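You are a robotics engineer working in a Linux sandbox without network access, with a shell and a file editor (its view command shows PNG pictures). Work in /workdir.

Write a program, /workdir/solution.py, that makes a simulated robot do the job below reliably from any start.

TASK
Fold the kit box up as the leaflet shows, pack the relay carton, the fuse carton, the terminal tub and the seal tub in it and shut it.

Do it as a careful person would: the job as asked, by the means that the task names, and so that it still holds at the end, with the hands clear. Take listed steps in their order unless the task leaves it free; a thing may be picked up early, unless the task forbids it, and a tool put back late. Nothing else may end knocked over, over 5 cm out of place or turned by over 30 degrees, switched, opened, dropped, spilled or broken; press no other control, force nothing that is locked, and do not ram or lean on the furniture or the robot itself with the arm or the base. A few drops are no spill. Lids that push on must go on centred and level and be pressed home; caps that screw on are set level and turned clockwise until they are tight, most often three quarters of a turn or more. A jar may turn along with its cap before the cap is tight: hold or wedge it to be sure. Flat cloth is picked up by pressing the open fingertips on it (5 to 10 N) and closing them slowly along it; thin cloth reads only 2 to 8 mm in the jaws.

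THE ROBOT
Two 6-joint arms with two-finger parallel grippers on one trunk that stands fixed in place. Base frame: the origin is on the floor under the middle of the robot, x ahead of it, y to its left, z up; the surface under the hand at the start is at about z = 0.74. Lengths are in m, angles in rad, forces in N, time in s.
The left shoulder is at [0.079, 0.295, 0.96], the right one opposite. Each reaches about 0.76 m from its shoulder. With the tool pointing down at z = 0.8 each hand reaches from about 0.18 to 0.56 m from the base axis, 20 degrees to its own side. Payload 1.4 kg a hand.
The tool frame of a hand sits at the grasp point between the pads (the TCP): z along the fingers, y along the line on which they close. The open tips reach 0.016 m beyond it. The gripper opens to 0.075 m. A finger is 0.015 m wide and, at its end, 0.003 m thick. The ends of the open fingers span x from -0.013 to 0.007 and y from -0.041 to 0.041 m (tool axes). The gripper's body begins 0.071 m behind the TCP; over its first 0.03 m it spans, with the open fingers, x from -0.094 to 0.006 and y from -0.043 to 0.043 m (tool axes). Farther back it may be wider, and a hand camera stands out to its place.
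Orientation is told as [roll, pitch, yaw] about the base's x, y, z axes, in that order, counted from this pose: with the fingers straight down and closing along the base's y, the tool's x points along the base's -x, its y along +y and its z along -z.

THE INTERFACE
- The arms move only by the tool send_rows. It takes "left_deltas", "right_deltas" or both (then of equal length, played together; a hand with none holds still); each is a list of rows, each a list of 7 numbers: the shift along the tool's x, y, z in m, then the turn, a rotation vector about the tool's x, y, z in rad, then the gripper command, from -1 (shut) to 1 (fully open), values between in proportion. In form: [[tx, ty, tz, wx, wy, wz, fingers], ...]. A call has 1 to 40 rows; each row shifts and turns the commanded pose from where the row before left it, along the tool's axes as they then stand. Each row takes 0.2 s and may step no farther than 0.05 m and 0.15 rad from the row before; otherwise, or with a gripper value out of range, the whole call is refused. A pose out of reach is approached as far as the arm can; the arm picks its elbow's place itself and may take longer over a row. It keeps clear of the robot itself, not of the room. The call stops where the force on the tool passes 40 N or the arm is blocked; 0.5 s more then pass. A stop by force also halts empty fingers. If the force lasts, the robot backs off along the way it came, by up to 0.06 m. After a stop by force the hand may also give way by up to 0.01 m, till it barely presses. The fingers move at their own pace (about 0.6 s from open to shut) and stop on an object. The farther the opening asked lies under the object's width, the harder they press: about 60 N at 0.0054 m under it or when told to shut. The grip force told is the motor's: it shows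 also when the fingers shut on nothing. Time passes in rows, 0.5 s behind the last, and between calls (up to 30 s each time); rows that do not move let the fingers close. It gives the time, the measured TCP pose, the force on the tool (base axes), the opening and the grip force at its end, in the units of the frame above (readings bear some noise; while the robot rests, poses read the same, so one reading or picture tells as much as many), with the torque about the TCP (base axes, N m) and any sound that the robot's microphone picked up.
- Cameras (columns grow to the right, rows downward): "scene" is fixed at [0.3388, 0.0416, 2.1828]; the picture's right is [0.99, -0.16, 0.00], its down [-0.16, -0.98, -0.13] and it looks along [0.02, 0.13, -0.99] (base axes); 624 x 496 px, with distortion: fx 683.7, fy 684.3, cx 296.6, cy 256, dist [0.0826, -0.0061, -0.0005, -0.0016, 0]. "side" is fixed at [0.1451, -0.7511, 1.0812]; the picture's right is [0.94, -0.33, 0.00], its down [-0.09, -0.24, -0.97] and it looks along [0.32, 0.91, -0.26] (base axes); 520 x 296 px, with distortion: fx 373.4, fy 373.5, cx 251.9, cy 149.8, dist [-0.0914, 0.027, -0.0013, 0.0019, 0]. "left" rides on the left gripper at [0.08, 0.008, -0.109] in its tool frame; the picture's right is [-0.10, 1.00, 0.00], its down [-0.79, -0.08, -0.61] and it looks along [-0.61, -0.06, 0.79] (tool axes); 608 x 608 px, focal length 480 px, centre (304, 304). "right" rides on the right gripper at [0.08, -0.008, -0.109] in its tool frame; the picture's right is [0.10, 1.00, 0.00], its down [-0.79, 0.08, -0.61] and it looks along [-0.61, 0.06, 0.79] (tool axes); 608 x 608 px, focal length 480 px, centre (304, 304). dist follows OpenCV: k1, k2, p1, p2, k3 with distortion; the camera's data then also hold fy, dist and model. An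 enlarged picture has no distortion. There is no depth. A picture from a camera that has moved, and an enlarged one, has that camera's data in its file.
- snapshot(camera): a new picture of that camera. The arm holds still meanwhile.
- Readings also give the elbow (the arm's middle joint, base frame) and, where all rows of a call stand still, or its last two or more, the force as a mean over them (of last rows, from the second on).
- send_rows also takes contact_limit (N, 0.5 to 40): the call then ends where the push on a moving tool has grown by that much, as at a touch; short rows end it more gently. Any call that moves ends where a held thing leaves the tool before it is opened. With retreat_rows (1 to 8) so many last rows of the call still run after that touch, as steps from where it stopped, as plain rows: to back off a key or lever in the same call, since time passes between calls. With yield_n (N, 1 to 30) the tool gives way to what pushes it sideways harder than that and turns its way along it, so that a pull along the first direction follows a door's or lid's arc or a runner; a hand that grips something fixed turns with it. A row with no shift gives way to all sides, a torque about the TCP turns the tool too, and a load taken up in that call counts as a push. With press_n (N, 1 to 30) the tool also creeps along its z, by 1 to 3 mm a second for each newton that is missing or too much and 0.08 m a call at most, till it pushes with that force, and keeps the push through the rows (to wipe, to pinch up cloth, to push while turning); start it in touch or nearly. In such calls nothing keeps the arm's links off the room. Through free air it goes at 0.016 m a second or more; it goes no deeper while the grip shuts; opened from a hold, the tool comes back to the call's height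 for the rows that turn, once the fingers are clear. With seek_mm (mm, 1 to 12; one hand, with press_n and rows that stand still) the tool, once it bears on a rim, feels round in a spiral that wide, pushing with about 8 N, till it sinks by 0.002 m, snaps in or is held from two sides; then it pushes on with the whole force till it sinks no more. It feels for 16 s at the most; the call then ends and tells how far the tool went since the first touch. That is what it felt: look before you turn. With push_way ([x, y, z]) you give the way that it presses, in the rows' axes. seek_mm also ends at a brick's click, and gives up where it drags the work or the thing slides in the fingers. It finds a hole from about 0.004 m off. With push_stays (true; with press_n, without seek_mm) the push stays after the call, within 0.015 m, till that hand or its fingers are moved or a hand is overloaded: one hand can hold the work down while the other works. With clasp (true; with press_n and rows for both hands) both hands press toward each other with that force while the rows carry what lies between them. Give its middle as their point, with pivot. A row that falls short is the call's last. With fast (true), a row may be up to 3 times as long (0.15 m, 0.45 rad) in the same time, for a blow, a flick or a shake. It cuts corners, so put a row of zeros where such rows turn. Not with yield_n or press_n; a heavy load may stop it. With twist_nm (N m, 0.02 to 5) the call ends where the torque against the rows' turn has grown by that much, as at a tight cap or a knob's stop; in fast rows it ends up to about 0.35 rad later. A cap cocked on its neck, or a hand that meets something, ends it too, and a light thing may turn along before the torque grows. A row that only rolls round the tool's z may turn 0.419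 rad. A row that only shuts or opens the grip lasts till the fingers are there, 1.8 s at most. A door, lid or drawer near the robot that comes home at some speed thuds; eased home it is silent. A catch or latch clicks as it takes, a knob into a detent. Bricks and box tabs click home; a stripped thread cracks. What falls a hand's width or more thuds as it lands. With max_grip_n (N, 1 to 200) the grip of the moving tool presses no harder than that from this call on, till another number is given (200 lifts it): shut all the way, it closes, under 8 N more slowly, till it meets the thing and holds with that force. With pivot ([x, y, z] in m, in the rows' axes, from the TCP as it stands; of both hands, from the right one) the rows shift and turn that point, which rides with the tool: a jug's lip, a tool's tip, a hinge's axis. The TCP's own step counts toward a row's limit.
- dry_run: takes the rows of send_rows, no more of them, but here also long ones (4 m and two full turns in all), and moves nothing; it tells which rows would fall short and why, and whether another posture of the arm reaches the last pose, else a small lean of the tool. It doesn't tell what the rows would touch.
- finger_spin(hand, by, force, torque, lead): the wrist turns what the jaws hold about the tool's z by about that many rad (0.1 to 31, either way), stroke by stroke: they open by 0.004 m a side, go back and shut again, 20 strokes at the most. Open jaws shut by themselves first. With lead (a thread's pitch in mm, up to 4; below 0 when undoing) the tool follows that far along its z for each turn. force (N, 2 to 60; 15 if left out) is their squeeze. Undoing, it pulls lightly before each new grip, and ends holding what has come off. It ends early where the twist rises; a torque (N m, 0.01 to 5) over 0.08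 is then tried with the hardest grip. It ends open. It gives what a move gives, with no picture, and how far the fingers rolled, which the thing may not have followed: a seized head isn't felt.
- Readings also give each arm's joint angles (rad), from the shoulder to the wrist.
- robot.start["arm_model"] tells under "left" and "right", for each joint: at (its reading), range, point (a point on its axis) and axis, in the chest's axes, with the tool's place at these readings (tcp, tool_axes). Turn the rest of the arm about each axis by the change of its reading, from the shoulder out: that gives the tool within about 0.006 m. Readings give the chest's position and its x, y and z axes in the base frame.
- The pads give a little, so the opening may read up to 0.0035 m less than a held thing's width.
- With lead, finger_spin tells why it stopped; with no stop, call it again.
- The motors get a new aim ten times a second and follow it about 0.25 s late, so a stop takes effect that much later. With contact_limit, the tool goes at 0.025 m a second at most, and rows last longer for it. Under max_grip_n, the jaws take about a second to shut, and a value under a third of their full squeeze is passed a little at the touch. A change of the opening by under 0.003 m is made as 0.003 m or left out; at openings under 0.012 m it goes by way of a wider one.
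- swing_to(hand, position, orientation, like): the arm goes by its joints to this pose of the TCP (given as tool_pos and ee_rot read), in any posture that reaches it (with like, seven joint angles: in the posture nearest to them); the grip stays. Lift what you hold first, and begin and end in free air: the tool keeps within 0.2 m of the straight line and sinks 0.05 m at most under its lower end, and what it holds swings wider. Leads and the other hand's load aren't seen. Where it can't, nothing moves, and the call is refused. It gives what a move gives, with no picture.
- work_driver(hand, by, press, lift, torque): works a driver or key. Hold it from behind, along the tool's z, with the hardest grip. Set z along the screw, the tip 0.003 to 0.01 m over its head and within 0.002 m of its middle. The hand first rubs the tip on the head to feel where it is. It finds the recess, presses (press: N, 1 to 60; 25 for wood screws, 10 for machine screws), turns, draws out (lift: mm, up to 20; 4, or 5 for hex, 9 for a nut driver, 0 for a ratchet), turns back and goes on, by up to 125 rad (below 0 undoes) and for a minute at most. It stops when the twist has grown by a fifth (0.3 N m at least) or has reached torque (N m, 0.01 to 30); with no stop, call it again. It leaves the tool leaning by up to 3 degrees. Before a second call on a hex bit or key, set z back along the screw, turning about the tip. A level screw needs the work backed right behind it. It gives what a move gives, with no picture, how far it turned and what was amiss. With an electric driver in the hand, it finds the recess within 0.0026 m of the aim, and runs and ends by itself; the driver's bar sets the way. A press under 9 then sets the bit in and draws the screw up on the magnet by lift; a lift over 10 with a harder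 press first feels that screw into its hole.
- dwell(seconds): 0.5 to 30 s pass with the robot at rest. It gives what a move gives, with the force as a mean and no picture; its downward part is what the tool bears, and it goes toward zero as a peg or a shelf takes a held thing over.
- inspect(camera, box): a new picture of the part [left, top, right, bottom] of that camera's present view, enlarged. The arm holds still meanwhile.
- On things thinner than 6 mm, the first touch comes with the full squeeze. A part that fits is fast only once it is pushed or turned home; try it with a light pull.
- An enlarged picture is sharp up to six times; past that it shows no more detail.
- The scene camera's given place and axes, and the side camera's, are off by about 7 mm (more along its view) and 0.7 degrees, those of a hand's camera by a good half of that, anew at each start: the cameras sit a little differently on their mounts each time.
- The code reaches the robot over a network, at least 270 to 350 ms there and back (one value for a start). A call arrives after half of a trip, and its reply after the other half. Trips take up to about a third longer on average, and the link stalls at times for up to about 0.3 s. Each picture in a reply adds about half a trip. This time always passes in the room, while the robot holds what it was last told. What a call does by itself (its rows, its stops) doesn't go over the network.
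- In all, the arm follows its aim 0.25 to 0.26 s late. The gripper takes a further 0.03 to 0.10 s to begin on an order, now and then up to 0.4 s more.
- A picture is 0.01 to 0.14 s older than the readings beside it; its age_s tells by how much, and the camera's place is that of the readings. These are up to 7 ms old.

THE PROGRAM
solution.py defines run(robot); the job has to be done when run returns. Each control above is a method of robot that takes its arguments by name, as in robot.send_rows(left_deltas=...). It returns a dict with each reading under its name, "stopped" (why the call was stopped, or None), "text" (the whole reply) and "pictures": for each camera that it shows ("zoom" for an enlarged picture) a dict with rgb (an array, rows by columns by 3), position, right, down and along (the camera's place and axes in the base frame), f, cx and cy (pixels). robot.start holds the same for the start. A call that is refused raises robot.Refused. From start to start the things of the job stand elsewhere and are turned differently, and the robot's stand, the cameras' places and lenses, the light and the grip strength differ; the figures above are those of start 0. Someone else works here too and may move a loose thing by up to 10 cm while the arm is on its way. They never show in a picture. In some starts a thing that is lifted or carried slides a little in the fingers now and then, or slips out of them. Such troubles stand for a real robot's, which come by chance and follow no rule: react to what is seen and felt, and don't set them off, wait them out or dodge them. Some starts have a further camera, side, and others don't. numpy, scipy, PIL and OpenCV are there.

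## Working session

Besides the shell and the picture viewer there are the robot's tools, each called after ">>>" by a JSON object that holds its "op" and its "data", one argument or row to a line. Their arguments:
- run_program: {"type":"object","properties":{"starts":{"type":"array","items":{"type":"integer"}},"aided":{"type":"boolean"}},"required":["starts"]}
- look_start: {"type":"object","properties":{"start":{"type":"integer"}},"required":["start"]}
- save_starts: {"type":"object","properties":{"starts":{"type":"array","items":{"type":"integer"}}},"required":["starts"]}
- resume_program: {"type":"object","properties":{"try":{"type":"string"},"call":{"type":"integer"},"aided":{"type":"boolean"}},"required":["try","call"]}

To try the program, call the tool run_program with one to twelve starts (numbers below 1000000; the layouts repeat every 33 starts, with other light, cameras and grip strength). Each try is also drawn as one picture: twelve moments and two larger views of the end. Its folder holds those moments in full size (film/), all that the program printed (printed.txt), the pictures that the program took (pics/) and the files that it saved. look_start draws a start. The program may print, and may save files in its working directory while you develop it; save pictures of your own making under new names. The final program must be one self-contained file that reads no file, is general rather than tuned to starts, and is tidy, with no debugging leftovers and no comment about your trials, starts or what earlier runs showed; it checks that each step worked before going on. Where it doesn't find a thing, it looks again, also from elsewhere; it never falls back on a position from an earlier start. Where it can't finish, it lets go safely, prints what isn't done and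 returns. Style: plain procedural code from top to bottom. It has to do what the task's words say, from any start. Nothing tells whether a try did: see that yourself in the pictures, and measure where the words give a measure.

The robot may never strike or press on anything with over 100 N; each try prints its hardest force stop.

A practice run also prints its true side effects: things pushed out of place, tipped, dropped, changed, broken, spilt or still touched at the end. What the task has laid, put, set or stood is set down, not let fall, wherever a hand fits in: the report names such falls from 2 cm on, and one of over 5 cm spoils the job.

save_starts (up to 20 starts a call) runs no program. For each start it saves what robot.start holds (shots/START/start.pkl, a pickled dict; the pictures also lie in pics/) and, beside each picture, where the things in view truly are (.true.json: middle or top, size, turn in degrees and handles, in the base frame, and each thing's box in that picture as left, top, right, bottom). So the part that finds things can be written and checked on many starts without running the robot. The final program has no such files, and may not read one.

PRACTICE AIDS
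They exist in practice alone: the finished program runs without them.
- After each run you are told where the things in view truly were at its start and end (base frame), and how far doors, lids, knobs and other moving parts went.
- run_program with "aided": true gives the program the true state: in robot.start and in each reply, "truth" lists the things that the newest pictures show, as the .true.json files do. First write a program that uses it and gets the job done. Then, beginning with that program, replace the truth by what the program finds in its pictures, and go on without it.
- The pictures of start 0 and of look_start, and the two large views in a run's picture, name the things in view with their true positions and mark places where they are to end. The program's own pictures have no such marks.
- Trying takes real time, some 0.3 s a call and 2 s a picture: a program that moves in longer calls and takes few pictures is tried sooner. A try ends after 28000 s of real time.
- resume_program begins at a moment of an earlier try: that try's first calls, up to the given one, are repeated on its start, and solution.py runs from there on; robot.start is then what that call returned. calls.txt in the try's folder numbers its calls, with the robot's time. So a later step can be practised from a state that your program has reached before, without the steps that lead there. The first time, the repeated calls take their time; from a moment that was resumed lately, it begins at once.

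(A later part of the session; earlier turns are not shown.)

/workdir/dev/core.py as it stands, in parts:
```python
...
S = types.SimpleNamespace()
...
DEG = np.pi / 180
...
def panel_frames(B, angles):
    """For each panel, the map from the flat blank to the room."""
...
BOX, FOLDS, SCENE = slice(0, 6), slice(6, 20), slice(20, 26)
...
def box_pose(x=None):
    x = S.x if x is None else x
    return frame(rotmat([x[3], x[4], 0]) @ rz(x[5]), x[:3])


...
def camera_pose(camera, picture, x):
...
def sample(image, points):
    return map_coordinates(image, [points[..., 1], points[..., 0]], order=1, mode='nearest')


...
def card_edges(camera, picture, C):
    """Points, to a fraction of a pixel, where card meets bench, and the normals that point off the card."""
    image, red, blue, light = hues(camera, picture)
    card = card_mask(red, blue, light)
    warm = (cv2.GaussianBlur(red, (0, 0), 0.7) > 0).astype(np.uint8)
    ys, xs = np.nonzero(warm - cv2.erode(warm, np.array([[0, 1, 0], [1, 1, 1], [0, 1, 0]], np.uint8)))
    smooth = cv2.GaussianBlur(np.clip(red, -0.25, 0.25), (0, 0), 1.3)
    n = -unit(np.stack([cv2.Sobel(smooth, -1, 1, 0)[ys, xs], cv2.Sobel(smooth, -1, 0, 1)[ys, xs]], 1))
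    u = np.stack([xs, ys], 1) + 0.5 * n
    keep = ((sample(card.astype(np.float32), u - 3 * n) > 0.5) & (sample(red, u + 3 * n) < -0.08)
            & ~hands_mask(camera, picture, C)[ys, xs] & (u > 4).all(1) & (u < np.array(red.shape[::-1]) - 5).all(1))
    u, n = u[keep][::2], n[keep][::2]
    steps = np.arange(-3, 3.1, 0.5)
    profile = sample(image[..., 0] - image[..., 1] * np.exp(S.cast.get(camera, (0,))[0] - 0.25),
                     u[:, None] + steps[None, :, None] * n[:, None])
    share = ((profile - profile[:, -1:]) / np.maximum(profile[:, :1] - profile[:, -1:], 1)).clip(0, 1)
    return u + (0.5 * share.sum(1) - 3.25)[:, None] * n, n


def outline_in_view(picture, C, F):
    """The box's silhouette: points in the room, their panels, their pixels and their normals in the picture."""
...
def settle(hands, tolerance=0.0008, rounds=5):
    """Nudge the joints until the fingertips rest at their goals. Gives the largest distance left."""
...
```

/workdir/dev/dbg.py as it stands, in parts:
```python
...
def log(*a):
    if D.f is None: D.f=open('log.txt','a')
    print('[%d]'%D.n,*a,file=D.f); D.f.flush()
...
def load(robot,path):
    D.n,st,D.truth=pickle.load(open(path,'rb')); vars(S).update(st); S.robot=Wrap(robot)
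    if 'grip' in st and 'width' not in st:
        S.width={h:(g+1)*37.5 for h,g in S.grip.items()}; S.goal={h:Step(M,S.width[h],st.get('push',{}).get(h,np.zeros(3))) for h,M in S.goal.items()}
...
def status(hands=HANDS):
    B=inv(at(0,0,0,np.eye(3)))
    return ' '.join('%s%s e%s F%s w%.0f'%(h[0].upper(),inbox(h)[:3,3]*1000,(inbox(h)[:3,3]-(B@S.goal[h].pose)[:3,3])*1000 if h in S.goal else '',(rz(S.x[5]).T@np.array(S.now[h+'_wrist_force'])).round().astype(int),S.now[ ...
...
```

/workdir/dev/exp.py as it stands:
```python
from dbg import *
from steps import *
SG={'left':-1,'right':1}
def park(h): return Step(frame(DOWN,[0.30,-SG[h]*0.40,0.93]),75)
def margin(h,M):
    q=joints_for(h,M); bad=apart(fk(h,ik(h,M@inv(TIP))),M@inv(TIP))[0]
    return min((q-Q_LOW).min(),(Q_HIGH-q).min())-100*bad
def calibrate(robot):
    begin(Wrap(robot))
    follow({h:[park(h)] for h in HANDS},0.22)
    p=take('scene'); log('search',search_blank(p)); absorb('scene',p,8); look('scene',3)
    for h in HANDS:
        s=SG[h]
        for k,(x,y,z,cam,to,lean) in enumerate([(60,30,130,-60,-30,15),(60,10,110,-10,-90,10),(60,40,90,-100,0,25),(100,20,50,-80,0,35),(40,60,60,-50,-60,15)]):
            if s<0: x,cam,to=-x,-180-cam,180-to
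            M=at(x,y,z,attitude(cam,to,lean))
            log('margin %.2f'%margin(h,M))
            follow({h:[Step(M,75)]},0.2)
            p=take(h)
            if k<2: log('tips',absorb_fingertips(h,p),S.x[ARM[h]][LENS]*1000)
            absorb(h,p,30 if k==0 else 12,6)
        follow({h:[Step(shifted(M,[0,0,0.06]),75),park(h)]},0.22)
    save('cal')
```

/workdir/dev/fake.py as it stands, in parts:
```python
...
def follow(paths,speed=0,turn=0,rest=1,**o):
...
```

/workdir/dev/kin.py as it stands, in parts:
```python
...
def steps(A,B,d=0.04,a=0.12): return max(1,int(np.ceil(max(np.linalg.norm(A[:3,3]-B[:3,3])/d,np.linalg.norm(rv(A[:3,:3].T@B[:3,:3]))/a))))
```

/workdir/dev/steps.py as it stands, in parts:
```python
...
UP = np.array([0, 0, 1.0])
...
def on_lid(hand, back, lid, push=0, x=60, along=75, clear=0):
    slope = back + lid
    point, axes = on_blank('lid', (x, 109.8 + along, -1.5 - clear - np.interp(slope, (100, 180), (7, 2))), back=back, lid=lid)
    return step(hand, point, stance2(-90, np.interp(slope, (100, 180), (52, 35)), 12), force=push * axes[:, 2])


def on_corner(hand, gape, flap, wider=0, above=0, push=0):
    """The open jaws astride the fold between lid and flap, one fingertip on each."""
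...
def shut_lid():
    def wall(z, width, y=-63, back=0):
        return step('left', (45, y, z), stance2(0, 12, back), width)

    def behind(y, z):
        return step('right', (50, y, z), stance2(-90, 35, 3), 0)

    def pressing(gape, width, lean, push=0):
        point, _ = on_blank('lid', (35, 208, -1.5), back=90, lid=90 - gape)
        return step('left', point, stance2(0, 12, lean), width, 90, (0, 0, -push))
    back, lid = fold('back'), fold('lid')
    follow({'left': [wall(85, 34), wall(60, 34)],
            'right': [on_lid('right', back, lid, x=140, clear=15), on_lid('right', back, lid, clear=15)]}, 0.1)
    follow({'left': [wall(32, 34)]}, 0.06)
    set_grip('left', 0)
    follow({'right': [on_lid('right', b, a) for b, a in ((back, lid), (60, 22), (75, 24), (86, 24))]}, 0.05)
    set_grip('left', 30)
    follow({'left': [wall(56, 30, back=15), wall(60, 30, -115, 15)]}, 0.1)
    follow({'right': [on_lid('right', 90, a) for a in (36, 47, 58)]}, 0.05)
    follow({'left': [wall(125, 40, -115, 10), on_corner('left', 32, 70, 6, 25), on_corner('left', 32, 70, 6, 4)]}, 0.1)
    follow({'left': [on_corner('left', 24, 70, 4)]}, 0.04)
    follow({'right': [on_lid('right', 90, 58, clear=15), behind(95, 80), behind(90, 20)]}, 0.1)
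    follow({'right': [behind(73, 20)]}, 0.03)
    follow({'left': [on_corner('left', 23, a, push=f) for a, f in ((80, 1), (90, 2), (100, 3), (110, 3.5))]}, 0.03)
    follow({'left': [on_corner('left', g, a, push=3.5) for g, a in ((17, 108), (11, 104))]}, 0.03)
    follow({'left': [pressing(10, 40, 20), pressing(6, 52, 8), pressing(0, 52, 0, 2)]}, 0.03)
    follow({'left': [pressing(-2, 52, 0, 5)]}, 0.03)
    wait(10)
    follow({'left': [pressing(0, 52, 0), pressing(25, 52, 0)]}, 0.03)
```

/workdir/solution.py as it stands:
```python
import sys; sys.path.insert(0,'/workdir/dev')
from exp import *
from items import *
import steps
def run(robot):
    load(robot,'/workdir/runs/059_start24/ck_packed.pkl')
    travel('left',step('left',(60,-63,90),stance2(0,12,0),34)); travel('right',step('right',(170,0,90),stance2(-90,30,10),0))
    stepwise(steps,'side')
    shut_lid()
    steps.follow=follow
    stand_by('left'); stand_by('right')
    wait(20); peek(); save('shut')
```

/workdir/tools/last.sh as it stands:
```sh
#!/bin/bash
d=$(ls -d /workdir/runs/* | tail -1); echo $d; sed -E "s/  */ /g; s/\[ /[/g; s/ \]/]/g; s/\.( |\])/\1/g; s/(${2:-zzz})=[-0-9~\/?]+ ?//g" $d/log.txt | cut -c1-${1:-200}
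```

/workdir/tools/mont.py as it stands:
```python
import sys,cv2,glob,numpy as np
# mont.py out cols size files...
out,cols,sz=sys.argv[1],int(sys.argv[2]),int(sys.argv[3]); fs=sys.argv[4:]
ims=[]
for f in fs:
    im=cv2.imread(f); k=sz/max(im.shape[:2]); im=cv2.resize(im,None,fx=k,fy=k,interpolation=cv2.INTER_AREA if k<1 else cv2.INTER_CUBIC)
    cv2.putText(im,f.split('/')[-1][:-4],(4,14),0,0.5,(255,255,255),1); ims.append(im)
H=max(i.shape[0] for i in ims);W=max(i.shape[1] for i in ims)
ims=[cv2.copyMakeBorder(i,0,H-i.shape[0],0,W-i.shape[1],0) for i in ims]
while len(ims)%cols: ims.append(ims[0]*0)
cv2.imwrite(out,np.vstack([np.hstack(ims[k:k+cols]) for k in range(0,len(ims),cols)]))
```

```bash
cd /workdir && tools/last.sh 190 'rside|lside|rfe|lfe|front|top|inner|rbe|lbe'; d=$(ls -d runs/* | tail -1); python3 tools/mont.py view/a.jpg 4 400 $(ls $d/side*.jpg | tail -12)
```

```text
/workdir/runs/060_start24
[300] travel L[-61.9 -64.8 85.8] e[-1.9 -1.8 -4.2] F[-3 -2 1] w34 | back=43 lwing=91 (392 4 741 y-89 t0)
[301] travel R[170.5 -0 87] e[0.5 -0 -3] F[0 -5 0] w0 | rwing=92 lwing=91 (392 4 741 y-89 t0)
[302] shut_lid 0 L[-46.1 -62.9 83.8] e[-1.1 0.1 -1.2] F[-4 -2 0] w34 R[140.8 153.9 84.9] e[0.8 1.7 -3.2] F[-1 -7 0] w0 | lid=18 rwing=92 flap=70 (392 4 741 y-89 t0)
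[303] shut_lid 1 L[-46.8 -63.6 59.5] e[-1.8 -0.6 -0.5] F[0 0 2] w34 R[60.8 151.2 82.4] e[0.8 -1 -5.8] F[1 -2 1] w0 | back=43 lid=18 rwing=92 flap=70 (392 4 741 y-89 t0)
[305] shut_lid 0 L[-47.3 -64.7 31.5] e[-2.3 -1.7 -0.5] F[0 1 2] w34 | back=43 lid=18 rwing=92 flap=70 (392 4 741 y-89 t0)
[308] shut_lid 0 R[62.6 138.7 89.8] e[2.6 -0.1 -5] F[1 7 -2] w0 | back=48 lid=19 rwing=92 flap=70 (392 4 741 y-89 t0)
[309] shut_lid 1 R[62.6 109.2 106.7] e[2.6 2.2 -5.4] F[0 6 -2] w0 | back=60 lid=22 rwing=92 flap=70 (392 4 741 y-89 t0)
[310] shut_lid 2 R[62.8 77.3 115.9] e[2.8 2.9 -2.8] F[0 4 -1] w0 | back=71 lid=26 rwing=92 flap=70 (392 4 741 y-89 t0)
[311] shut_lid 3 R[63 54.7 114.4] e[3 3.5 -3.5] F[0 5 -1] w0 | lid=27 rwing=92 flap=70 (392 4 741 y-89 t0)
[314] shut_lid 0 L[-46.6 -64.2 54.5] e[-1.6 -1.2 -1.5] F[3 2 -1] w30 | lid=27 rwing=92 lwing=91 flap=70 (392 4 741 y-90 t0)
[315] shut_lid 1 L[-44.9 -115.4 60.2] e[0.1 -0.4 0.2] F[3 2 -1] w30 | back=80 lid=28 rwing=92 flap=70 (392 4 741 y-90 t0)
[317] shut_lid 0 R[62.1 34 109.8] e[2.1 6 0.3] F[0 2 0] w0 | back=88 lid=30 rwing=92 flap=70 (391 4 741 y-90 t0)
[318] shut_lid 1 R[61.2 23.4 103.2] e[1.2 7.5 2.7] F[1 1 1] w0 | back=91 lid=36 rwing=92 flap=70 (391 4 741 y-90 t0)
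[319] shut_lid 2 R[59.6 16.5 95.5] e[-0.4 10.7 6.3] F[1 5 -1] w0 | back=91 lid=44 rwing=92 flap=70 (391 4 741 y-90 t0)
[321] shut_lid 0 L[-45.3 -116.9 124.5] e[-0.3 -1.9 -0.5] F[0 -1 -3] w41 | back=91 lid=44 rwing=92 flap=70 (391 4 741 y-90 t0)
[322] shut_lid 1 L[-39.9 -55.7 122.3] e[-4.9 -20.4 -1.1] F[-3 -7 0] w43 | back=89 lid=44 rwing=92 lwing=91 flap=100 (392 5 741 y-91 t0)
[323] shut_lid 2 L[-40.4 -51.4 105.9] e[-5.4 -16.1 3.5] F[2 -3 4] w43 | lid=62 rwing=92 lwing=90 flap=112 (392 5 741 y-91 t0)
[325] shut_lid 0 L[-40 -53.1 81.6] e[-5 -11.3 -2.1] F[2 2 0] w43 | lid=62 rwing=91 lwing=90 flap=118 (393 5 741 y-92 t0)
[327] shut_lid 0 R[61.9 14.5 102.4] e[1.9 0.8 0.5] F[-1 -1 -1] w0 | lid=62 rwing=91 lwing=90 flap=118 (394 5 741 y-92 t0)
[328] shut_lid 1 R[50.5 95.5 79.8] e[0.5 0.5 -0.2] F[2 -9 2] w0 | back=78 lid=62 rwing=91 lwing=90 flap=118 (394 5 741 y-92 t0)
[329] shut_lid 2 R[51.7 89.6 21.1] e[1.7 -0.4 1.1] F[-1 0 2] w0 | back=78 lid=62 rwing=91 lwing=90 flap=118 (394 5 741 y-92 t0)
[331] shut_lid 0 R[54 79.1 16.6] e[4 6.1 -3.4] F[0 7 -2] w0 | back=78 lid=61 rwing=91 lwing=90 flap=117 (394 5 741 y-92 t0)
[333] shut_lid 0 L[-36.4 -37.7 79.8] e[-1.4 3.4 -0.8] F[2 2 -1] w36 | back=70 lid=35 rwing=91 lwing=90 (389 6 741 y-94 t0)
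[334] shut_lid 1 L[-34.8 -29.7 82.3] e[0.2 10 2.6] F[1 3 -1] w34 | back=69 lid=35 rwing=91 lwing=90 (389 6 741 y-94 t0)
[335] shut_lid 2 L[-32.7 -21 85.7] e[2.3 17 6.7] F[3 3 -1] w31 | back=69 lid=35 rwing=91 lwing=90 flap=70 (389 6 741 y-94 t0)
[336] shut_lid 3 L[-31.9 -15.9 90.6] e[3.1 20.4 12] F[2 4 -1] w28 | back=69 lid=35 rwing=91 lwing=90 flap=70 (389 6 741 y-94 t0)
[338] shut_lid 0 L[-31.8 -20.3 82.7] e[3.2 19.2 15] F[0 1 2] w28 | back=69 lid=35 rwing=91 lwing=90 flap=70 (389 6 741 y-94 t0)
[339] shut_lid 1 L[-32.6 -24.2 70.4] e[2.4 17.9 14] F[0 0 2] w31 | back=69 lid=35 rwing=91 lwing=90 (389 6 741 y-94 t0)
[341] shut_lid 0 L[-34.3 -50.4 54.8] e[0 -1.7 -1.7] F[-1 -3 0] w40 | back=69 lid=35 rwing=91 (389 6 741 y-94 t0)
[342] shut_lid 1 L[-34.1 -57.7 52.4] e[0.5 -0.9 -0.5] F[-1 -2 0] w52 | back=68 lid=35 rwing=91 (389 6 741 y-94 t0)
[343] shut_lid 2 L[-38 -60.7 41.3] e[-3 -3 -5] F[-2 -4 1] w52 | back=68 lid=35 rwing=91 (388 6 741 y-94 t0)
[345] shut_lid 0 L[-41.2 -64.4 30.1] e[-6.2 -6.7 -12.8] F[0 -1 1] w52 | back=68 lid=35 rwing=91 (388 6 741 y-94 t0)
[347] wait | back=68 lid=35 rwing=91 (388 6 741 y-94 t0) t855 real 290
[348] shut_lid 0 L[-36 -59 45.2] e[-1 -1.3 -1.1] F[0 0 -2] w52 | back=68 lid=35 rwing=91 (388 6 741 y-94 t0)
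[349] shut_lid 1 L[-36.7 -49.1 84.8] e[-1.7 -1.2 -2.9] F[1 -1 -2] w52 | back=67 lid=35 rwing=91 lwing=90 (388 6 741 y-95 t0)
[351] lift_hand L[-35.9 -48.2 87.2] e[-0.9 -0.3 -0.5] F[1 2 -1] w52 | back=67 lid=35 rwing=91 flap=70 (388 6 741 y-95 t0)
[352] stand_by L[-170.9 -5.1 80.2] e[-0.9 -5.1 -4.8] F[1 1 1] w0 | back=55 lid=32 rwing=91 lwing=90 flap=68 (379 13 741 y-100 t0)
[353] lift_hand R[52.5 73.9 81.2] e[2.5 0.9 -3.8] F[0 1 -2] w0 | back=55 lid=34 rwing=91 lwing=90 flap=68 (379 13 741 y-100 t0)
[354] stand_by R[174.1 1.7 84] e[4.1 1.7 -1] F[0 2 0] w0 | lid=35 rwing=91 lwing=90 flap=68 (376 8 741 y-104 t0)
[355] wait | lid=35 rwing=91 lwing=90 flap=68 (376 8 741 y-104 t0) t890 real 327
[356] peek | lid=35 rwing=91 lwing=90 flap=68 (376 8 741 y-104 t0)
[356] CHECKPOINT shut call 356 clock 889.6 real 328
```

```bash
cd /workdir && python3 - <<'E'
p='/workdir/dev/steps.py'; s=open(p).read()
s=s.replace("""[on_lid('right', b, a) for b, a in ((back, lid), (60, 22), (75, 24), (86, 24))]""","""[on_lid('right', b, a, f) for b, a, f in ((back, lid, 0), (60, 22, 0.5), (75, 25, 0.8), (86, 27, 1))]""")
s=s.replace("""    follow({'right': [on_lid('right', 90, a) for a in (36, 47, 58)]}, 0.05)
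""","""    follow({'right': [on_lid('right', 90, a, 2.2) for a in (36, 47, 58)]}, 0.05)
    settle(['right'], 0.003, 3)
""")
s=s.replace("force=push * axes[:, 2])\n\n\ndef shut_lid","force=push * axes[:, 2] - 2 * UP * (above == 0))\n\n\ndef shut_lid")
s=s.replace("""    follow({'left': [on_corner('left', g, a, push=3.5)""","""    settle(['left'], 0.003, 2)
    follow({'left': [on_corner('left', g, a, push=3.5)""")
s=s.replace("[pressing(10, 40, 20), pressing(6, 52, 8), pressing(0, 52, 0, 2)]","[pressing(10, 40, 20, 2), pressing(6, 52, 8, 3), pressing(0, 52, 0, 4)]")
open(p,'w').write(s)
p='/workdir/dev/dbg.py'; s=open(p).read()
s+='''
_settle=core.settle
def settle_(hands,*a,**kw):
    r=_settle(hands,*a,**kw); log('settle',status(hands)); return r
core.settle=settle=settle_
'''
open(p,'w').write(s)
E
```

```text
(no output)
```

>>> {"op": "resume_program", "data": {
  "try": "059_start24",
  "call": 299,
  "aided": true
}}

```text
start 24: the program ran to its end; ended at 896 s after 61 calls; force stops 0; side effects: none; picture: runs/061_start24/film.png
truly, at the start (base frame, m): kit box middle [0.393, 0.037, 0.741], turned -81.0 degrees; relay carton middle [0.569, 0.239, 0.755], turned -139.0 degrees; kit box inside top [0.395, 0.038, 0.743], turned -81.0 degrees; fuse carton middle [0.562, 0.323, 0.75], turned -135.0 degrees; terminal tub middle [0.363, -0.221, 0.753], turned -41.0 degrees; seal tub middle [0.435, -0.215, 0.751], turned 36.0 degrees; kit box right front ear middle [0.321, -0.084, 0.741], turned to -0.0 degrees (shut 90.0, open 0.0); kit box right side middle [0.411, -0.069, 0.741], turned to 0.0 degrees (shut 90.0, open 0.0); kit box front wall middle [0.306, 0.023, 0.741], turned to -0.0 degrees (shut 90.0, open 0.0); kit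 box wall top middle [0.281, 0.019, 0.741], turned to -0.0 degrees (shut 90.0, open 0.0); kit box inner wall middle [0.257, 0.015, 0.741], turned to -0.0 degrees (shut 90.0, open 0.0); kit box right back ear middle [0.497, -0.055, 0.741], turned to 0.0 degrees (shut 90.0, open 0.0); kit box back wall middle [0.48, 0.052, 0.741], turned to -0.0 degrees (shut 90.0, open 0.0); kit box left front ear middle [0.286, 0.129, 0.741], turned to -0.0 degrees (shut 90.0, open 0.0); kit box left side middle [0.375, 0.144, 0.741], turned to 0.0 degrees (shut 90.0, open 0.0); kit box right lid wing middle [0.581, -0.031, 0.741], turned to 0.0 degrees (shut 90.0, open 0.0)
truly, at the end (base frame, m): kit box middle [0.398, 0.003, 0.741], turned -96.0 degrees; relay carton middle [0.426, 0.044, 0.758], turned 85.0 degrees; kit box inside top [0.399, 0.003, 0.743], turned -96.0 degrees; fuse carton middle [0.377, 0.045, 0.753], turned 84.0 degrees; terminal tub middle [0.413, -0.044, 0.756], turned 50.0 degrees; seal tub middle [0.373, -0.014, 0.754], turned -174.0 degrees; kit box right side middle [0.389, -0.083, 0.763], turned to 89.6 degrees (shut 90.0, open 0.0); kit box left side middle [0.406, 0.089, 0.763], turned to 91.7 degrees (shut 90.0, open 0.0); kit box right lid wing middle [0.394, -0.078, 0.767], turned to 90.8 degrees (shut 90.0, open 0.0); kit box left lid wing middle [0.411, 0.084, 0.767], turned to 90.1 degrees (shut 90.0, open 0.0); kit box right front ear middle [0.329, -0.049, 0.763], turned to 89.5 degrees (shut 90.0, open 0.0); kit box lid middle [0.405, 0.003, 0.783], turned to 94.4 degrees (shut 90.0, open 0.0); kit box wall top middle [0.334, 0.01, 0.785], turned to 83.1 degrees (shut 90.0, open 0.0); kit box lid flap middle [0.343, 0.009, 0.764], turned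 to 85.1 degrees (shut 90.0, open 0.0); kit box inner wall middle [0.338, 0.009, 0.764], turned to 95.8 degrees (shut 90.0, open 0.0); kit box front wall middle [0.331, 0.01, 0.763], turned to 89.4 degrees (shut 90.0, open 0.0)
truly, parts that move: kit box right front ear turns from 90 (shut) to 0 (open) degrees: -0 at the start, -0 to 89.8 on the way, 89.5 at the end; kit box right side turns from 90 (shut) to 0 (open) degrees: 0 at the start, 0 to 89.6 on the way, 89.6 at the end; kit box front wall turns from 90 (shut) to 0 (open) degrees: -0 at the start, -0 to 89.8 on the way, 89.4 at the end; kit box wall top turns from 90 (shut) to 0 (open) degrees: -0 at the start, -0 to 83.8 on the way, 83.1 at the end; kit box inner wall turns from 90 (shut) to 0 (open) degrees: -0 at the start, -0 to 96.8 on the way, 95.8 at the end; kit box right back ear turns from 90 (shut) to 0 (open) degrees: 0 at the start, 0 to 91.2 on the way, 89.3 at the end; kit box back wall turns from 90 (shut) to 0 (open) degrees: -0 at the start, -0 to 90.6 on the way, 87.1 at the end; kit box left front ear turns from 90 (shut) to 0 (open) degrees: -0 at the start, -0 to -0 on the way, -0 at the end
```

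```bash
cd /workdir && tools/last.sh 190 'rside|lside|rfe|lfe|front|top|inner|rbe|lbe' | tail -n +7; d=$(ls -d runs/* | tail -1); python3 tools/mont.py view/a.jpg 4 400 $(ls $d/side*.jpg | tail -8)
```

```text
[308] shut_lid 0 R[62.6 138.7 89.8] e[2.6 -0.1 -5] F[1 7 -2] w0 | back=48 lid=19 rwing=92 flap=70 (392 4 741 y-89 t0)
[309] shut_lid 1 R[61.3 106.7 107.2] e[1.3 -0.3 -4.9] F[0 6 -2] w0 | back=61 lid=23 rwing=92 flap=70 (392 4 741 y-89 t0)
[310] shut_lid 2 R[61.8 71.1 113.5] e[1.8 -1.9 -5.1] F[0 4 -2] w0 | back=74 lid=26 rwing=92 flap=70 (392 4 741 y-89 t0)
[311] shut_lid 3 R[61.7 46.6 111.9] e[1.7 -0.7 -4.8] F[-1 8 -2] w0 | lid=28 rwing=92 flap=70 (392 4 741 y-89 t0)
[314] shut_lid 0 L[-46.1 -63.6 55] e[-1.1 -0.6 -1] F[3 2 -1] w30 | lid=28 rwing=92 lwing=91 flap=70 (392 4 741 y-89 t0)
[315] shut_lid 1 L[-45.6 -116 59.8] e[-0.6 -1 -0.2] F[3 2 -1] w30 | back=84 lid=28 rwing=92 flap=70 (392 4 741 y-89 t0)
[317] shut_lid 0 R[62.2 20.9 103] e[2.2 -7.1 -6.5] F[0 4 0] w0 | back=91 lid=37 rwing=92 flap=70 (390 3 741 y-91 t0)
[318] shut_lid 1 R[62.6 12.4 95.6] e[2.6 -3.5 -4.8] F[0 4 0] w0 | back=91 lid=46 rwing=92 flap=70 (390 3 741 y-91 t0)
[319] shut_lid 2 R[62.5 3.7 85.2] e[2.5 -2.1 -4] F[1 5 0] w0 | back=91 lid=56 rwing=92 flap=70 (390 3 741 y-91 t0)
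[322] settle R[60.4 6.8 89.2] e[0.4 1 -0] F[0 -3 2] w0 | back=91 lid=53 rwing=92 flap=70 (390 3 741 y-91 t0)
[323] shut_lid 0 L[-44.2 -115.4 127] e[0.8 -0.4 2] F[0 0 -1] w41 | back=91 lid=53 rwing=92 flap=70 (390 3 741 y-91 t0)
[324] shut_lid 1 L[-36.1 -38.1 120.9] e[-1.1 -2.8 -2.4] F[-3 -4 0] w44 | back=91 lid=53 rwing=92 lwing=91 flap=70 (390 3 741 y-91 t0)
[325] shut_lid 2 L[-35.1 -37.5 103] e[-0.1 -2.2 0.7] F[1 -1 2] w44 | lid=54 rwing=92 lwing=91 flap=73 (390 3 741 y-91 t0)
[327] shut_lid 0 L[-36.6 -45 80.5] e[-1.6 -3.2 -3.1] F[1 1 0] w44 | lid=66 rwing=92 lwing=91 flap=73 (390 3 741 y-91 t0)
[329] shut_lid 0 R[60.7 14.6 102.3] e[0.7 0.9 0.3] F[-1 0 -1] w0 | lid=66 rwing=92 lwing=91 flap=73 (390 3 741 y-91 t0)
[330] shut_lid 1 R[51.4 96.3 79.7] e[1.4 1.3 -0.3] F[1 -7 1] w0 | back=90 lid=66 rwing=92 lwing=91 flap=73 (390 3 741 y-91 t0)
[331] shut_lid 2 R[52 91.3 20.4] e[2 1.3 0.4] F[1 -1 2] w0 | back=90 lid=66 lwing=91 flap=73 (390 3 741 y-91 t0)
[333] shut_lid 0 R[52 74.2 16.9] e[2 1.2 -3.1] F[0 4 -1] w0 | back=90 lid=66 rwing=92 lwing=91 flap=73 (390 3 741 y-91 t0)
[335] shut_lid 0 L[-37.2 -45.7 73.6] e[-2.2 -4.6 -7] F[-2 -1 -1] w37 | back=89 lid=72 rwing=92 lwing=91 flap=79 (390 3 741 y-91 t0)
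[336] shut_lid 1 L[-37.8 -41.8 74.3] e[-2.8 -2.2 -5.4] F[1 0 0] w34 | back=85 lid=77 rwing=92 lwing=91 flap=83 (390 3 741 y-91 t0)
[337] shut_lid 2 L[-39.5 -36.3 74.4] e[-4.5 1.7 -4.6] F[1 2 0] w31 | back=85 lid=77 rwing=92 lwing=91 flap=86 (395 3 741 y-93 t0)
[338] shut_lid 3 L[-40.7 -32.6 77.3] e[-5.7 3.7 -1.3] F[2 1 0] w28 | back=85 lid=76 rwing=92 lwing=91 flap=90 (398 4 741 y-94 t0)
[341] settle L[-36.8 -36 78] e[-1.8 0.2 -0.5] F[-1 0 -1] w28 | back=85 lid=75 rwing=92 lwing=91 flap=84 (398 4 741 y-94 t0)
[342] shut_lid 0 L[-37.6 -34.2 70.2] e[-2.6 5.3 2.6] F[0 -1 3] w28 | back=85 lid=78 rwing=91 lwing=90 flap=93 (399 4 741 y-95 t0)
[343] shut_lid 1 L[-37.4 -36 58.2] e[-2.4 6.1 1.7] F[1 0 2] w29 | back=86 lid=83 rwing=91 lwing=90 flap=93 (399 4 741 y-95 t0)
[345] shut_lid 0 L[-35.5 -47.2 53.6] e[-1.2 1.6 -2.9] F[1 0 0] w40 | back=87 lid=85 rwing=91 lwing=90 flap=92 (399 4 741 y-95 t0)
[346] shut_lid 1 L[-36 -55.9 49] e[-1.4 0.9 -4] F[-1 -3 1] w52 | back=88 lid=89 rwing=91 lwing=90 flap=90 (399 4 741 y-95 t0)
[347] shut_lid 2 L[-36.5 -57.8 40.8] e[-1.5 -0.1 -5.5] F[-2 -3 2] w52 | back=90 lid=94 rwing=91 lwing=90 flap=86 (399 4 741 y-95 t0)
[349] shut_lid 0 L[-36.6 -57.7 40.5] e[-1.6 0 -2.4] F[0 -1 6] w52 | back=89 lid=94 rwing=91 lwing=90 flap=86 (399 4 741 y-95 t0)
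[351] wait | back=88 lid=95 rwing=91 flap=85 (399 4 741 y-95 t0) t860 real 132
[352] shut_lid 0 L[-38.3 -59 44] e[-3.3 -1.3 -2.3] F[1 0 -2] w52 | back=88 lid=95 rwing=91 flap=85 (399 4 741 y-95 t0)
[353] shut_lid 1 L[-36.7 -48.2 83.9] e[-1.7 -0.3 -3.7] F[0 0 -1] w52 | back=88 lid=95 rwing=91 lwing=90 flap=85 (399 4 741 y-95 t0)
[355] lift_hand L[-37 -47.7 84.7] e[-2 0.2 -2.9] F[1 0 -2] w52 | back=88 lid=95 rwing=91 lwing=90 flap=85 (399 4 741 y-95 t0)
[356] stand_by L[-173 -0.6 82.2] e[-3 -0.6 -2.8] F[0 1 2] w0 | back=88 lid=95 rwing=91 lwing=90 flap=85 (399 4 741 y-95 t0)
[357] lift_hand R[51.5 73.5 80.2] e[1.5 0.5 -4.8] F[0 0 -2] w0 | back=87 lid=94 rwing=91 lwing=90 flap=85 (398 3 741 y-96 t0)
[358] stand_by R[173.3 3 84] e[3.3 3 -1] F[0 4 0] w0 | lid=94 rwing=91 lwing=90 flap=85 (398 3 741 y-96 t0)
[359] wait | lid=94 rwing=91 lwing=90 flap=85 (398 3 741 y-96 t0) t895 real 154
[360] peek | lid=94 rwing=91 lwing=90 flap=85 (398 3 741 y-96 t0)
[360] CHECKPOINT shut call 360 clock 895.3 real 154
```

```bash
cd /workdir; cp -r dev /tmp/dev_061; d=runs/061_start24; python3 tools/mont.py view/a.jpg 3 520 $d/side327.jpg $d/side338.jpg $d/side343.jpg $d/side349.jpg $d/side358.jpg $d/peek360.jpg 2>/dev/null || ls $d
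```

```text
calls.txt
ck_shut.pkl
film
film.png
lag.pkl
log.txt
peek360.jpg
pics
printed.txt
side303.jpg
side305.jpg
side311.jpg
side315.jpg
side319.jpg
side325.jpg
side327.jpg
side331.jpg
side333.jpg
side338.jpg
side343.jpg
side347.jpg
side349.jpg
side353.jpg
solution.py
```

View /workdir/view/a.jpg

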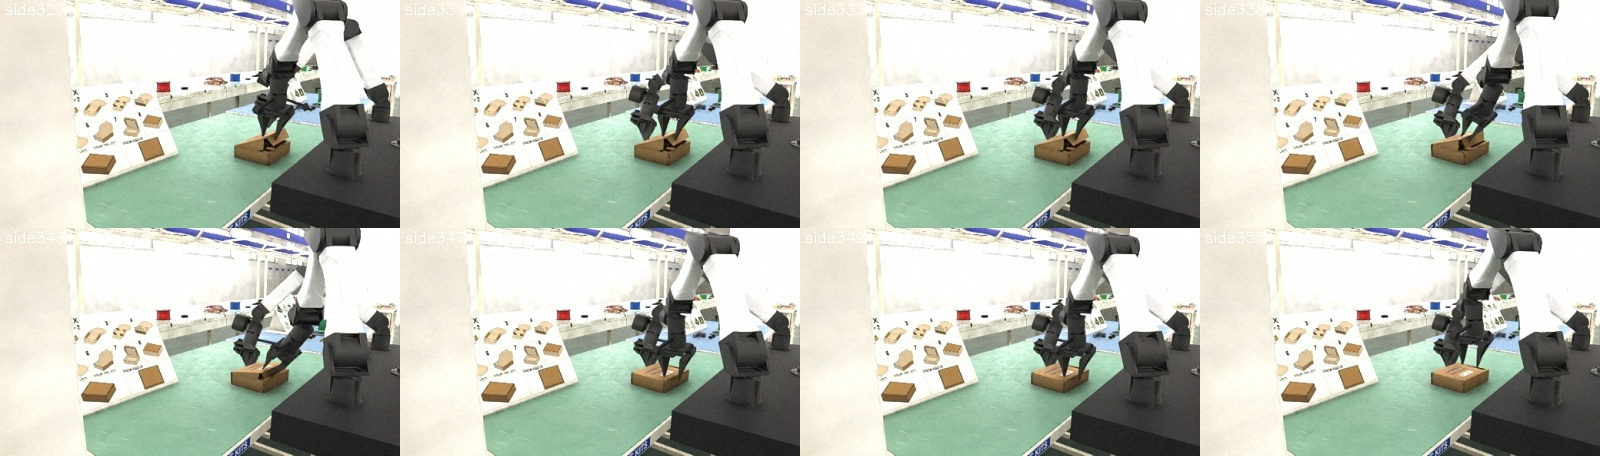

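```bash
cd /workdir && d=runs/059_start24/ov; python3 tools/mont.py view/a.jpg 3 560 $d/225.jpg $d/239.jpg $d/291.jpg; ls runs/*/ov/*.pkl | wc -l; du -sh runs
```

```text
210
765M	runs
```

View /workdir/view/a.jpg

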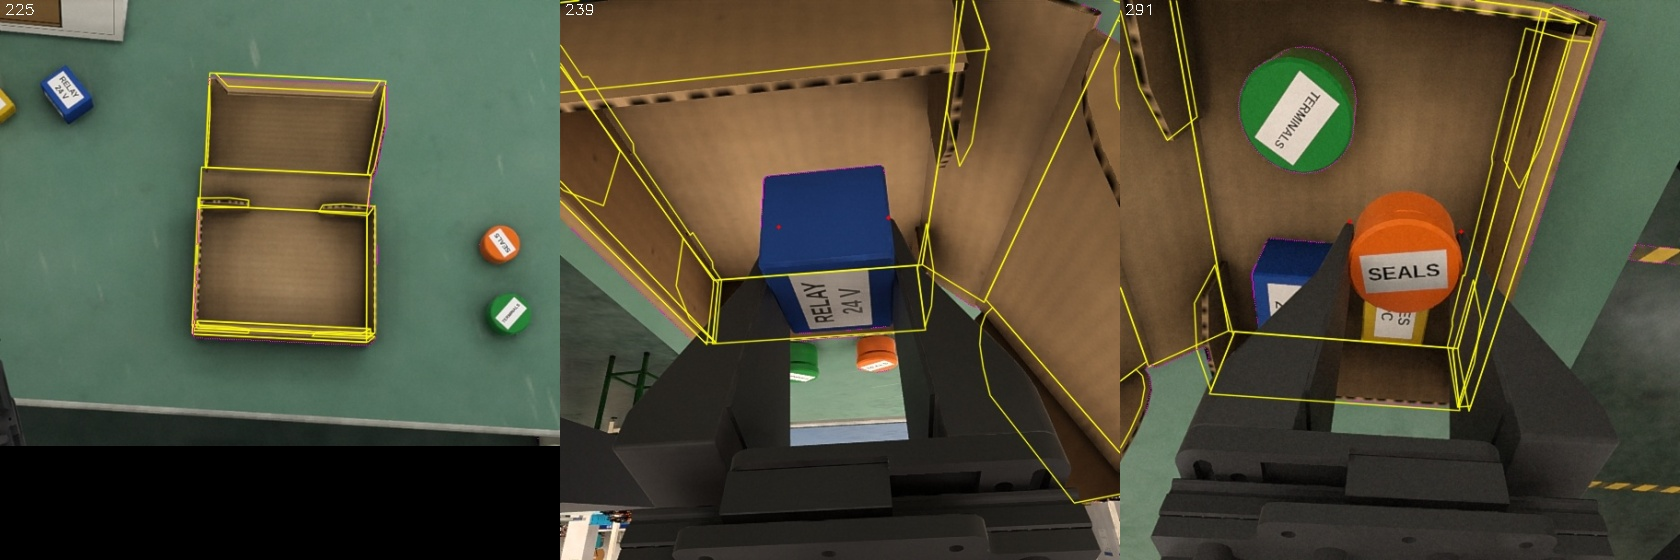

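```bash
cd /workdir && python3 - <<'E'
p='/workdir/dev/core.py'; s=open(p).read()
s=s.replace("""    keep = ((sample(card.astype(np.float32), u - 3 * n) > 0.5) & (sample(red, u + 3 * n) < -0.08)
""","""    dull = (red < -0.08) & (np.hypot(red + 0.25, blue + 0.18) < 0.3)
    keep = ((sample(card * 1.0, u - 3 * n) > 0.5) & (sample(dull * 1.0, u + 3 * n) > 0.5) & (sample(dull * 1.0, u + 6 * n) > 0.5)
""")
open(p,'w').write(s)
E
cat > tools/refit.py <<'E'
import sys; sys.path.insert(0,'/workdir/dev')
import core,dbg,pickle
from core import *
def reload(f):
    camera,p,a,kw,st,seen=pickle.load(open(f,'rb')); vars(S).update(st); dbg.D.seen=seen; return camera,p,a,kw
def draw(camera,p,k=2):
    C=camera_pose(camera,p,S.x); F=panel_frames(box_pose(),S.x[FOLDS]); X,panel,u,n=outline_in_view(p,C,F); pts,nr=card_edges(camera,p,C)
    im=cv2.resize(p['rgb'][:,:,::-1],None,fx=k,fy=k,interpolation=cv2.INTER_CUBIC)
    for v in u: cv2.circle(im,tuple(int(t) for t in (v+.5)*k),1,(0,255,255),-1)
    for v in pts: im[int((v[1]+.5)*k),int((v[0]+.5)*k)]=(255,0,255)
    return im
if __name__=='__main__':
    ims=[]
    for f in sys.argv[2:]:
        camera,p,a,kw=reload(f); exec(sys.argv[1]); ok=dbg._absorb(camera,p,*a,**kw); print(f,ok,S.last_fit,S.x[:3]*1000,S.x[3:6]/DEG,S.x[FOLDS]/DEG)
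        ims.append(draw(camera,p))
    cv2.imwrite('view/a.png',np.hstack([cv2.resize(i,(int(i.shape[1]*900/i.shape[0]),900)) for i in ims]))
E
python3 tools/refit.py "box_may_have_moved(0.004,0.03); kw['least']=0" runs/059_start24/ov/225.pkl runs/059_start24/ov/291.pkl
```

```text
runs/059_start24/ov/225.pkl True (np.float64(0.7076915099914776), 489) [386.    2.1 741.5] [  0.    0.  -88.9] [88.6 88.7 89.5 89.5 88.8 87.2 90.  83.3 95.7 36.5 27.4 94.5 93.  71.9]
runs/059_start24/ov/291.pkl True (np.float64(0.7669890149234941), 342) [386.9   3.9 741.5] [  0.    0.  -88.7] [88.6 88.4 89.5 89.5 91.2 88.2 87.8 83.  95.7 43.9 18.5 92.3 96.1 69.6]
```

View /workdir/view/a.png

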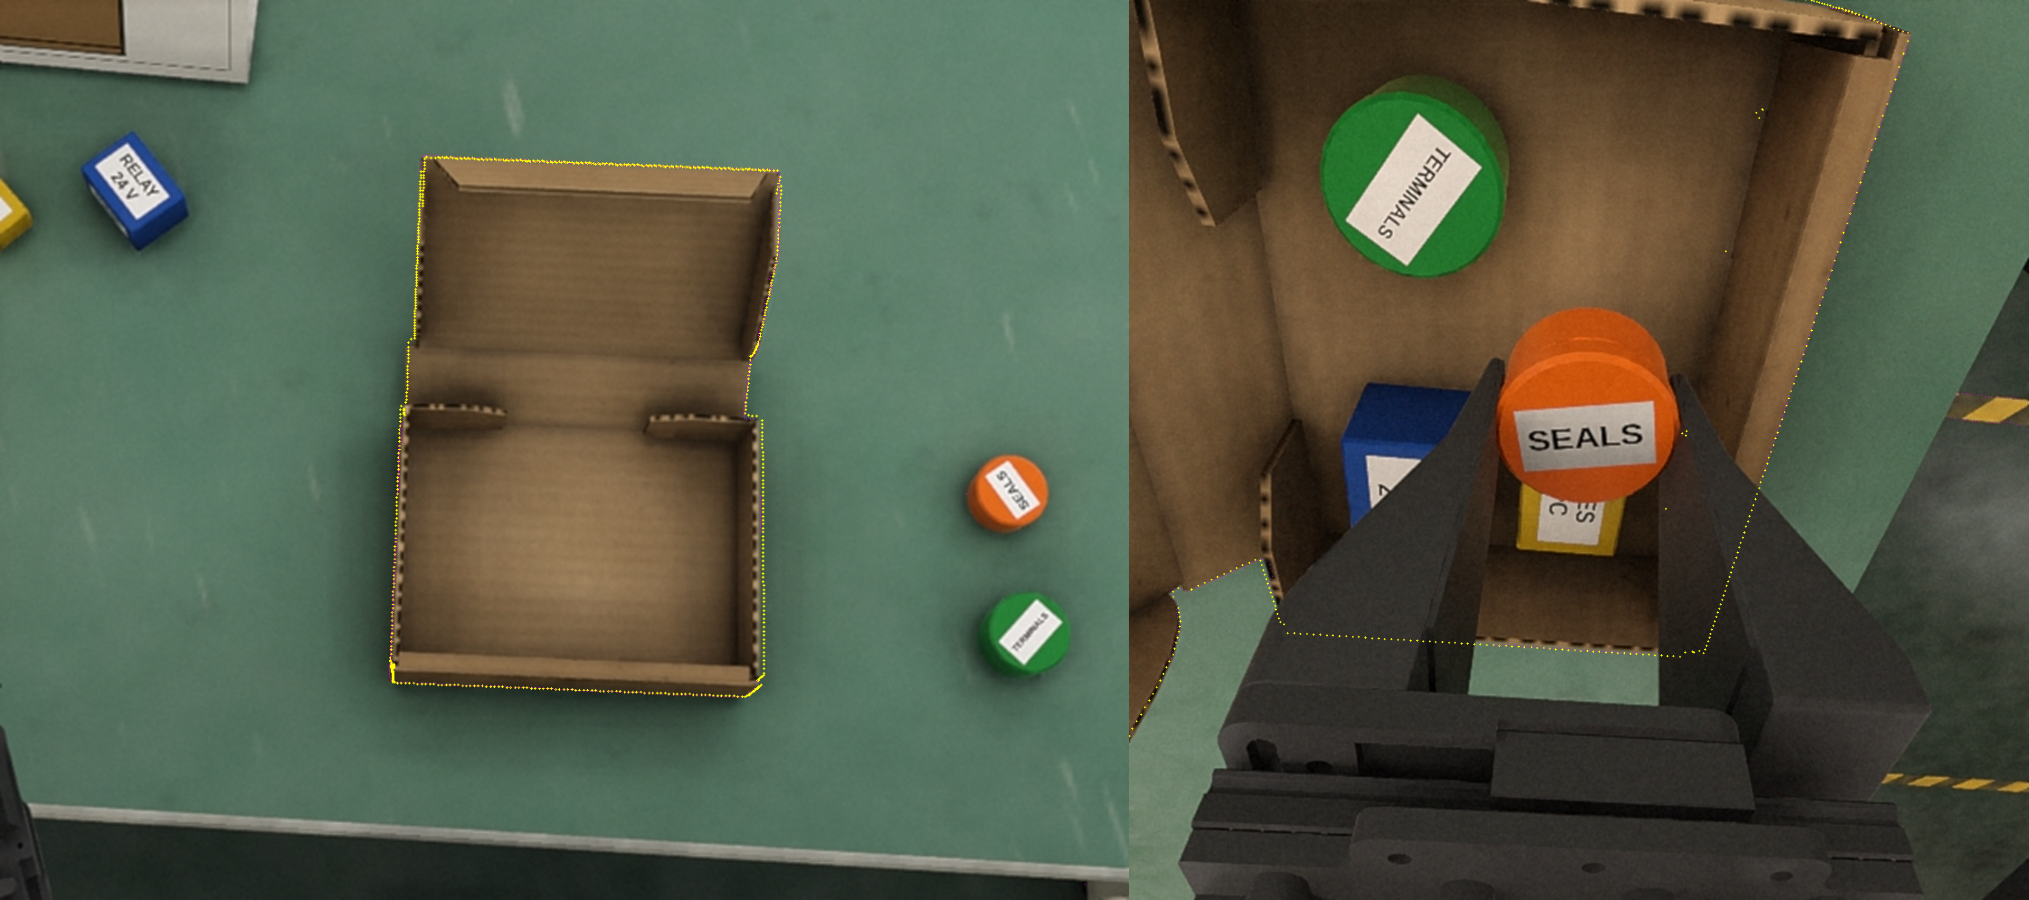

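```bash
cd /workdir && for r in 035 037 038 039 040; do echo "--- $r"; sed -n '3,40p' runs/${r}_start24/solution.py; done; sed -E "s/  */ /g; s/(rside|lside|rbe|lbe)=[-0-9]+ ?//g" runs/038_start24/log.txt | cut -c1-150 | tail -14;  sed -E "s/  */ /g; s/(rside|lside|rbe|lbe)=[-0-9]+ ?//g" runs/039_start24/log.txt | cut -c1-150 | head -12
```

```text
--- 035
def run(robot):
    load(robot,'/workdir/runs/034_start24/ck_ears.pkl')
    use_truth(3)
    stand_by('right'); lift_hand('left')
    h='left'
    P=lambda z,w,l=10: step(h,(86.5+z*sin(l),0,z),(-90,0,l),w)
    follow({h:[P(85,30),P(22,30)]}); set_grip(h,0); wait(.5)
    S.x[0],S.x[1],S.x[5]=0.419,-0.003,-90*DEG
    follow({h:[P(22,0,-6)]},0.04,0.3); set_grip(h,30); follow({h:[P(22,30,0),P(70,30,0)]})
    box_may_have_moved(0.01,0.1); use_truth(3); look(h,20,4)
    hold_floor('left',33,14,18,stance2(-45,33,-6))
    save('held')
    prise_front('right')
    save('prised')
    roll_front('right',0,6)
    for k in range(6,15):
        roll_front('right',k,k+1)
        if k in(10,12): peek()
    set_grip('right',0); wait(1); log(status()); peek()
    save('rolled')
--- 037
def run(robot):
    load(robot,'/workdir/runs/035_start24/ck_held.pkl')
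    prise_front('right')
    save('prised')
    roll_front('right',0,6)
    for k in range(6,15):
        roll_front('right',k,k+1)
        if k in(10,12): peek()
    set_grip('right',0); wait(1); log(status()); peek()
    save('rolled')
--- 038
def run(robot):
    load(robot,'/workdir/runs/037_start24/ck_rolled.pkl')
    h='right'
    for back,y,z in ((0,-60,17),(4,-60,17),(8,-61,17),(12,-62,17),(0,-62,17),(-6,-62,17),(6,-62,17),(12,-62,17),(0,-63,17)):
        follow({h:[step(h,(27,y,z),stance2(0,30,back),0)]},0.03,0.2,rest=2)
        log(back,lean_of(h),S.now['right_finger_force'])
    set_grip(h,30); wait(1); peek()
    save('rolled')
--- 039
def run(robot):
    load(robot,'/workdir/runs/038_start24/ck_rolled.pkl')
    h='right'; use_truth(2); box_may_have_moved(0.003,0.02)
    follow({h:[step(h,(29,-63,70),stance2(0,25,0),30)]})
    P=lambda z,f=0,x=20: step(h,(x,-61,z),stance2(-80,12,5),0,force=(0,0,-f))
    follow({h:[P(70),P(58)]}); look(h)
    for f in (5,12,18,24,30):
        follow({h:[P(46,f)]},0.03,rest=2); log(S.now['text'].split('\n')[-1][:100], [k for k in S.now if not k.startswith(('left','right'))])
    follow({h:[P(47),P(70)]}); wait(3)
    stand_by(h); stand_by('left'); wait(3); peek()
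    save('tray')
--- 040
def run(robot):
    load(robot,'/workdir/runs/039_start24/ck_tray.pkl')
    use_truth(2); box_may_have_moved(0.003,0.02); look('scene')
    raise_lid(0.39,0,-90); box_may_have_moved(0.003,0.02); wait(1); look('scene',12); peek()
    save('raised')
    twist_flap('right'); wait(1); peek()
    save('flap')
    twist_wings(); stand_by('left'); stand_by('right'); peek()
    save('wings')
[124] 12 [ 30.9 -12.3] 50.9
[125] run R[ 28.2 -62.7 18. ] e[ 1.2 -0.7 1. ] F[ 1 -4 2] w9 | rfe=90 lfe=90 front=90 top=70 inner=110 (432 -2 741 y-91 t0)
[125] 0 [30.2 -0.4] 42.7
[126] run R[ 28.8 -62.6 18. ] e[ 1.8 -0.6 1. ] F[ 3 -7 3] w10 | rfe=90 lfe=90 front=91 top=74 inner=106 (432 -2 741 y-91 t0)
[126] -6 [29.3 5.8] 48.2
[127] run R[ 28.3 -62.1 18.2] e[ 1.3 -0.1 1.2] F[-2 8 0] w10 | rfe=90 lfe=90 front=90 top=67 inner=112 (432 -2 741 y-91 t0)
[127] 6 [30.5 -6. ] 50.4
[128] run R[ 28.5 -61.6 18.7] e[1.5 0.4 1.7] F[0 8 1] w13 | rfe=90 lfe=90 front=90 top=62 inner=111 (432 -3 742 y-91 t0)
[128] 12 [ 30.9 -12.2] 50.9
[129] run R[ 29. -62.9 18.3] e[2. 0.1 1.3] F[ 2 -4 3] w9 | rfe=90 lfe=90 front=90 top=74 inner=106 (432 -3 741 y-91 t0)
[129] 0 [30.8 0.1] 44.0
[131] wait | rfe=90 lfe=90 front=90 top=75 inner=104 (432 -3 741 y-91 t0) t379 real 125
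[132] peek | rfe=90 lfe=90 front=90 top=75 inner=104 (432 -3 741 y-91 t0)
[132] CHECKPOINT rolled call 132 clock 379.1 real 126
[133] run R[ 30.7 -65.8 68.4] e[ 1.7 -2.8 -1.6] F[ 0 1 -2] w30 | rfe=90 front=90 top=75 inner=104 (432 -3 741 y-91 t0)
[134] run R[ 20.4 -61.4 57.2] e[ 0.4 -0.4 -0.8] F[-1 -1 1] w0 | rfe=90 front=90 top=76 inner=103 (432 -3 741 y-91 t0)
[135] look right True fit 0.96 n 475 0.1s jump [-1.6 -0.2 -0.1] box [423.3 -5.5] -90.9 (432 -3 741 y-91 t0) ~0/88 ~2/88 rfe=90~2/90 lfe=87~1/? ~2/89 ~
[136] TEXT ['heard: click, click']
[136] run R[ 23.9 -64.1 45.6] e[ 3.9 -3.1 -0.4] F[-1 0 9] w0 | rfe=90 front=89 top=81 inner=98 (432 -3 741 y-91 t0)
[136] heard: click, click ['stopped', 'text', 'clock', 'chest position', 'chest axes', 'heard', 'truth', 'pictures']
[137] run R[ 24.7 -64.5 44.7] e[ 4.7 -3.5 -1.3] F[-1 0 17] w0 | rfe=90 front=90 top=82 inner=97 (432 -3 741 y-91 t0)
[137] chest axes: [[1.0, 0.0, 0.0005], [0.0, 1.0, 0.0], [-0.0005, 0.0, 1.0]] ['stopped', 'text', 'clock', 'chest position', 'chest axes', 'truth', 'pi
[138] run R[ 25. -65. 43.5] e[ 5. -4. -2.5] F[-1 -1 23] w0 | rfe=90 front=90 top=83 inner=96 (432 -3 741 y-91 t0)
[138] chest axes: [[1.0, 0.0, 0.0006], [0.0, 1.0, 0.0], [-0.0006, 0.0, 1.0]] ['stopped', 'text', 'clock', 'chest position', 'chest axes', 'truth', 'pi
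[139] run R[ 27.1 -67.1 41.1] e[ 7.1 -6.1 -4.9] F[-1 1 27] w0 | rfe=90 front=90 top=83 inner=96 (432 -3 741 y-91 t0)
[139] chest axes: [[1.0, 0.0, 0.0007], [0.0, 1.0, -0.0001], [-0.0007, 0.0001, 1.0]] ['stopped', 'text', 'clock', 'chest position', 'chest axes', 'trut
```

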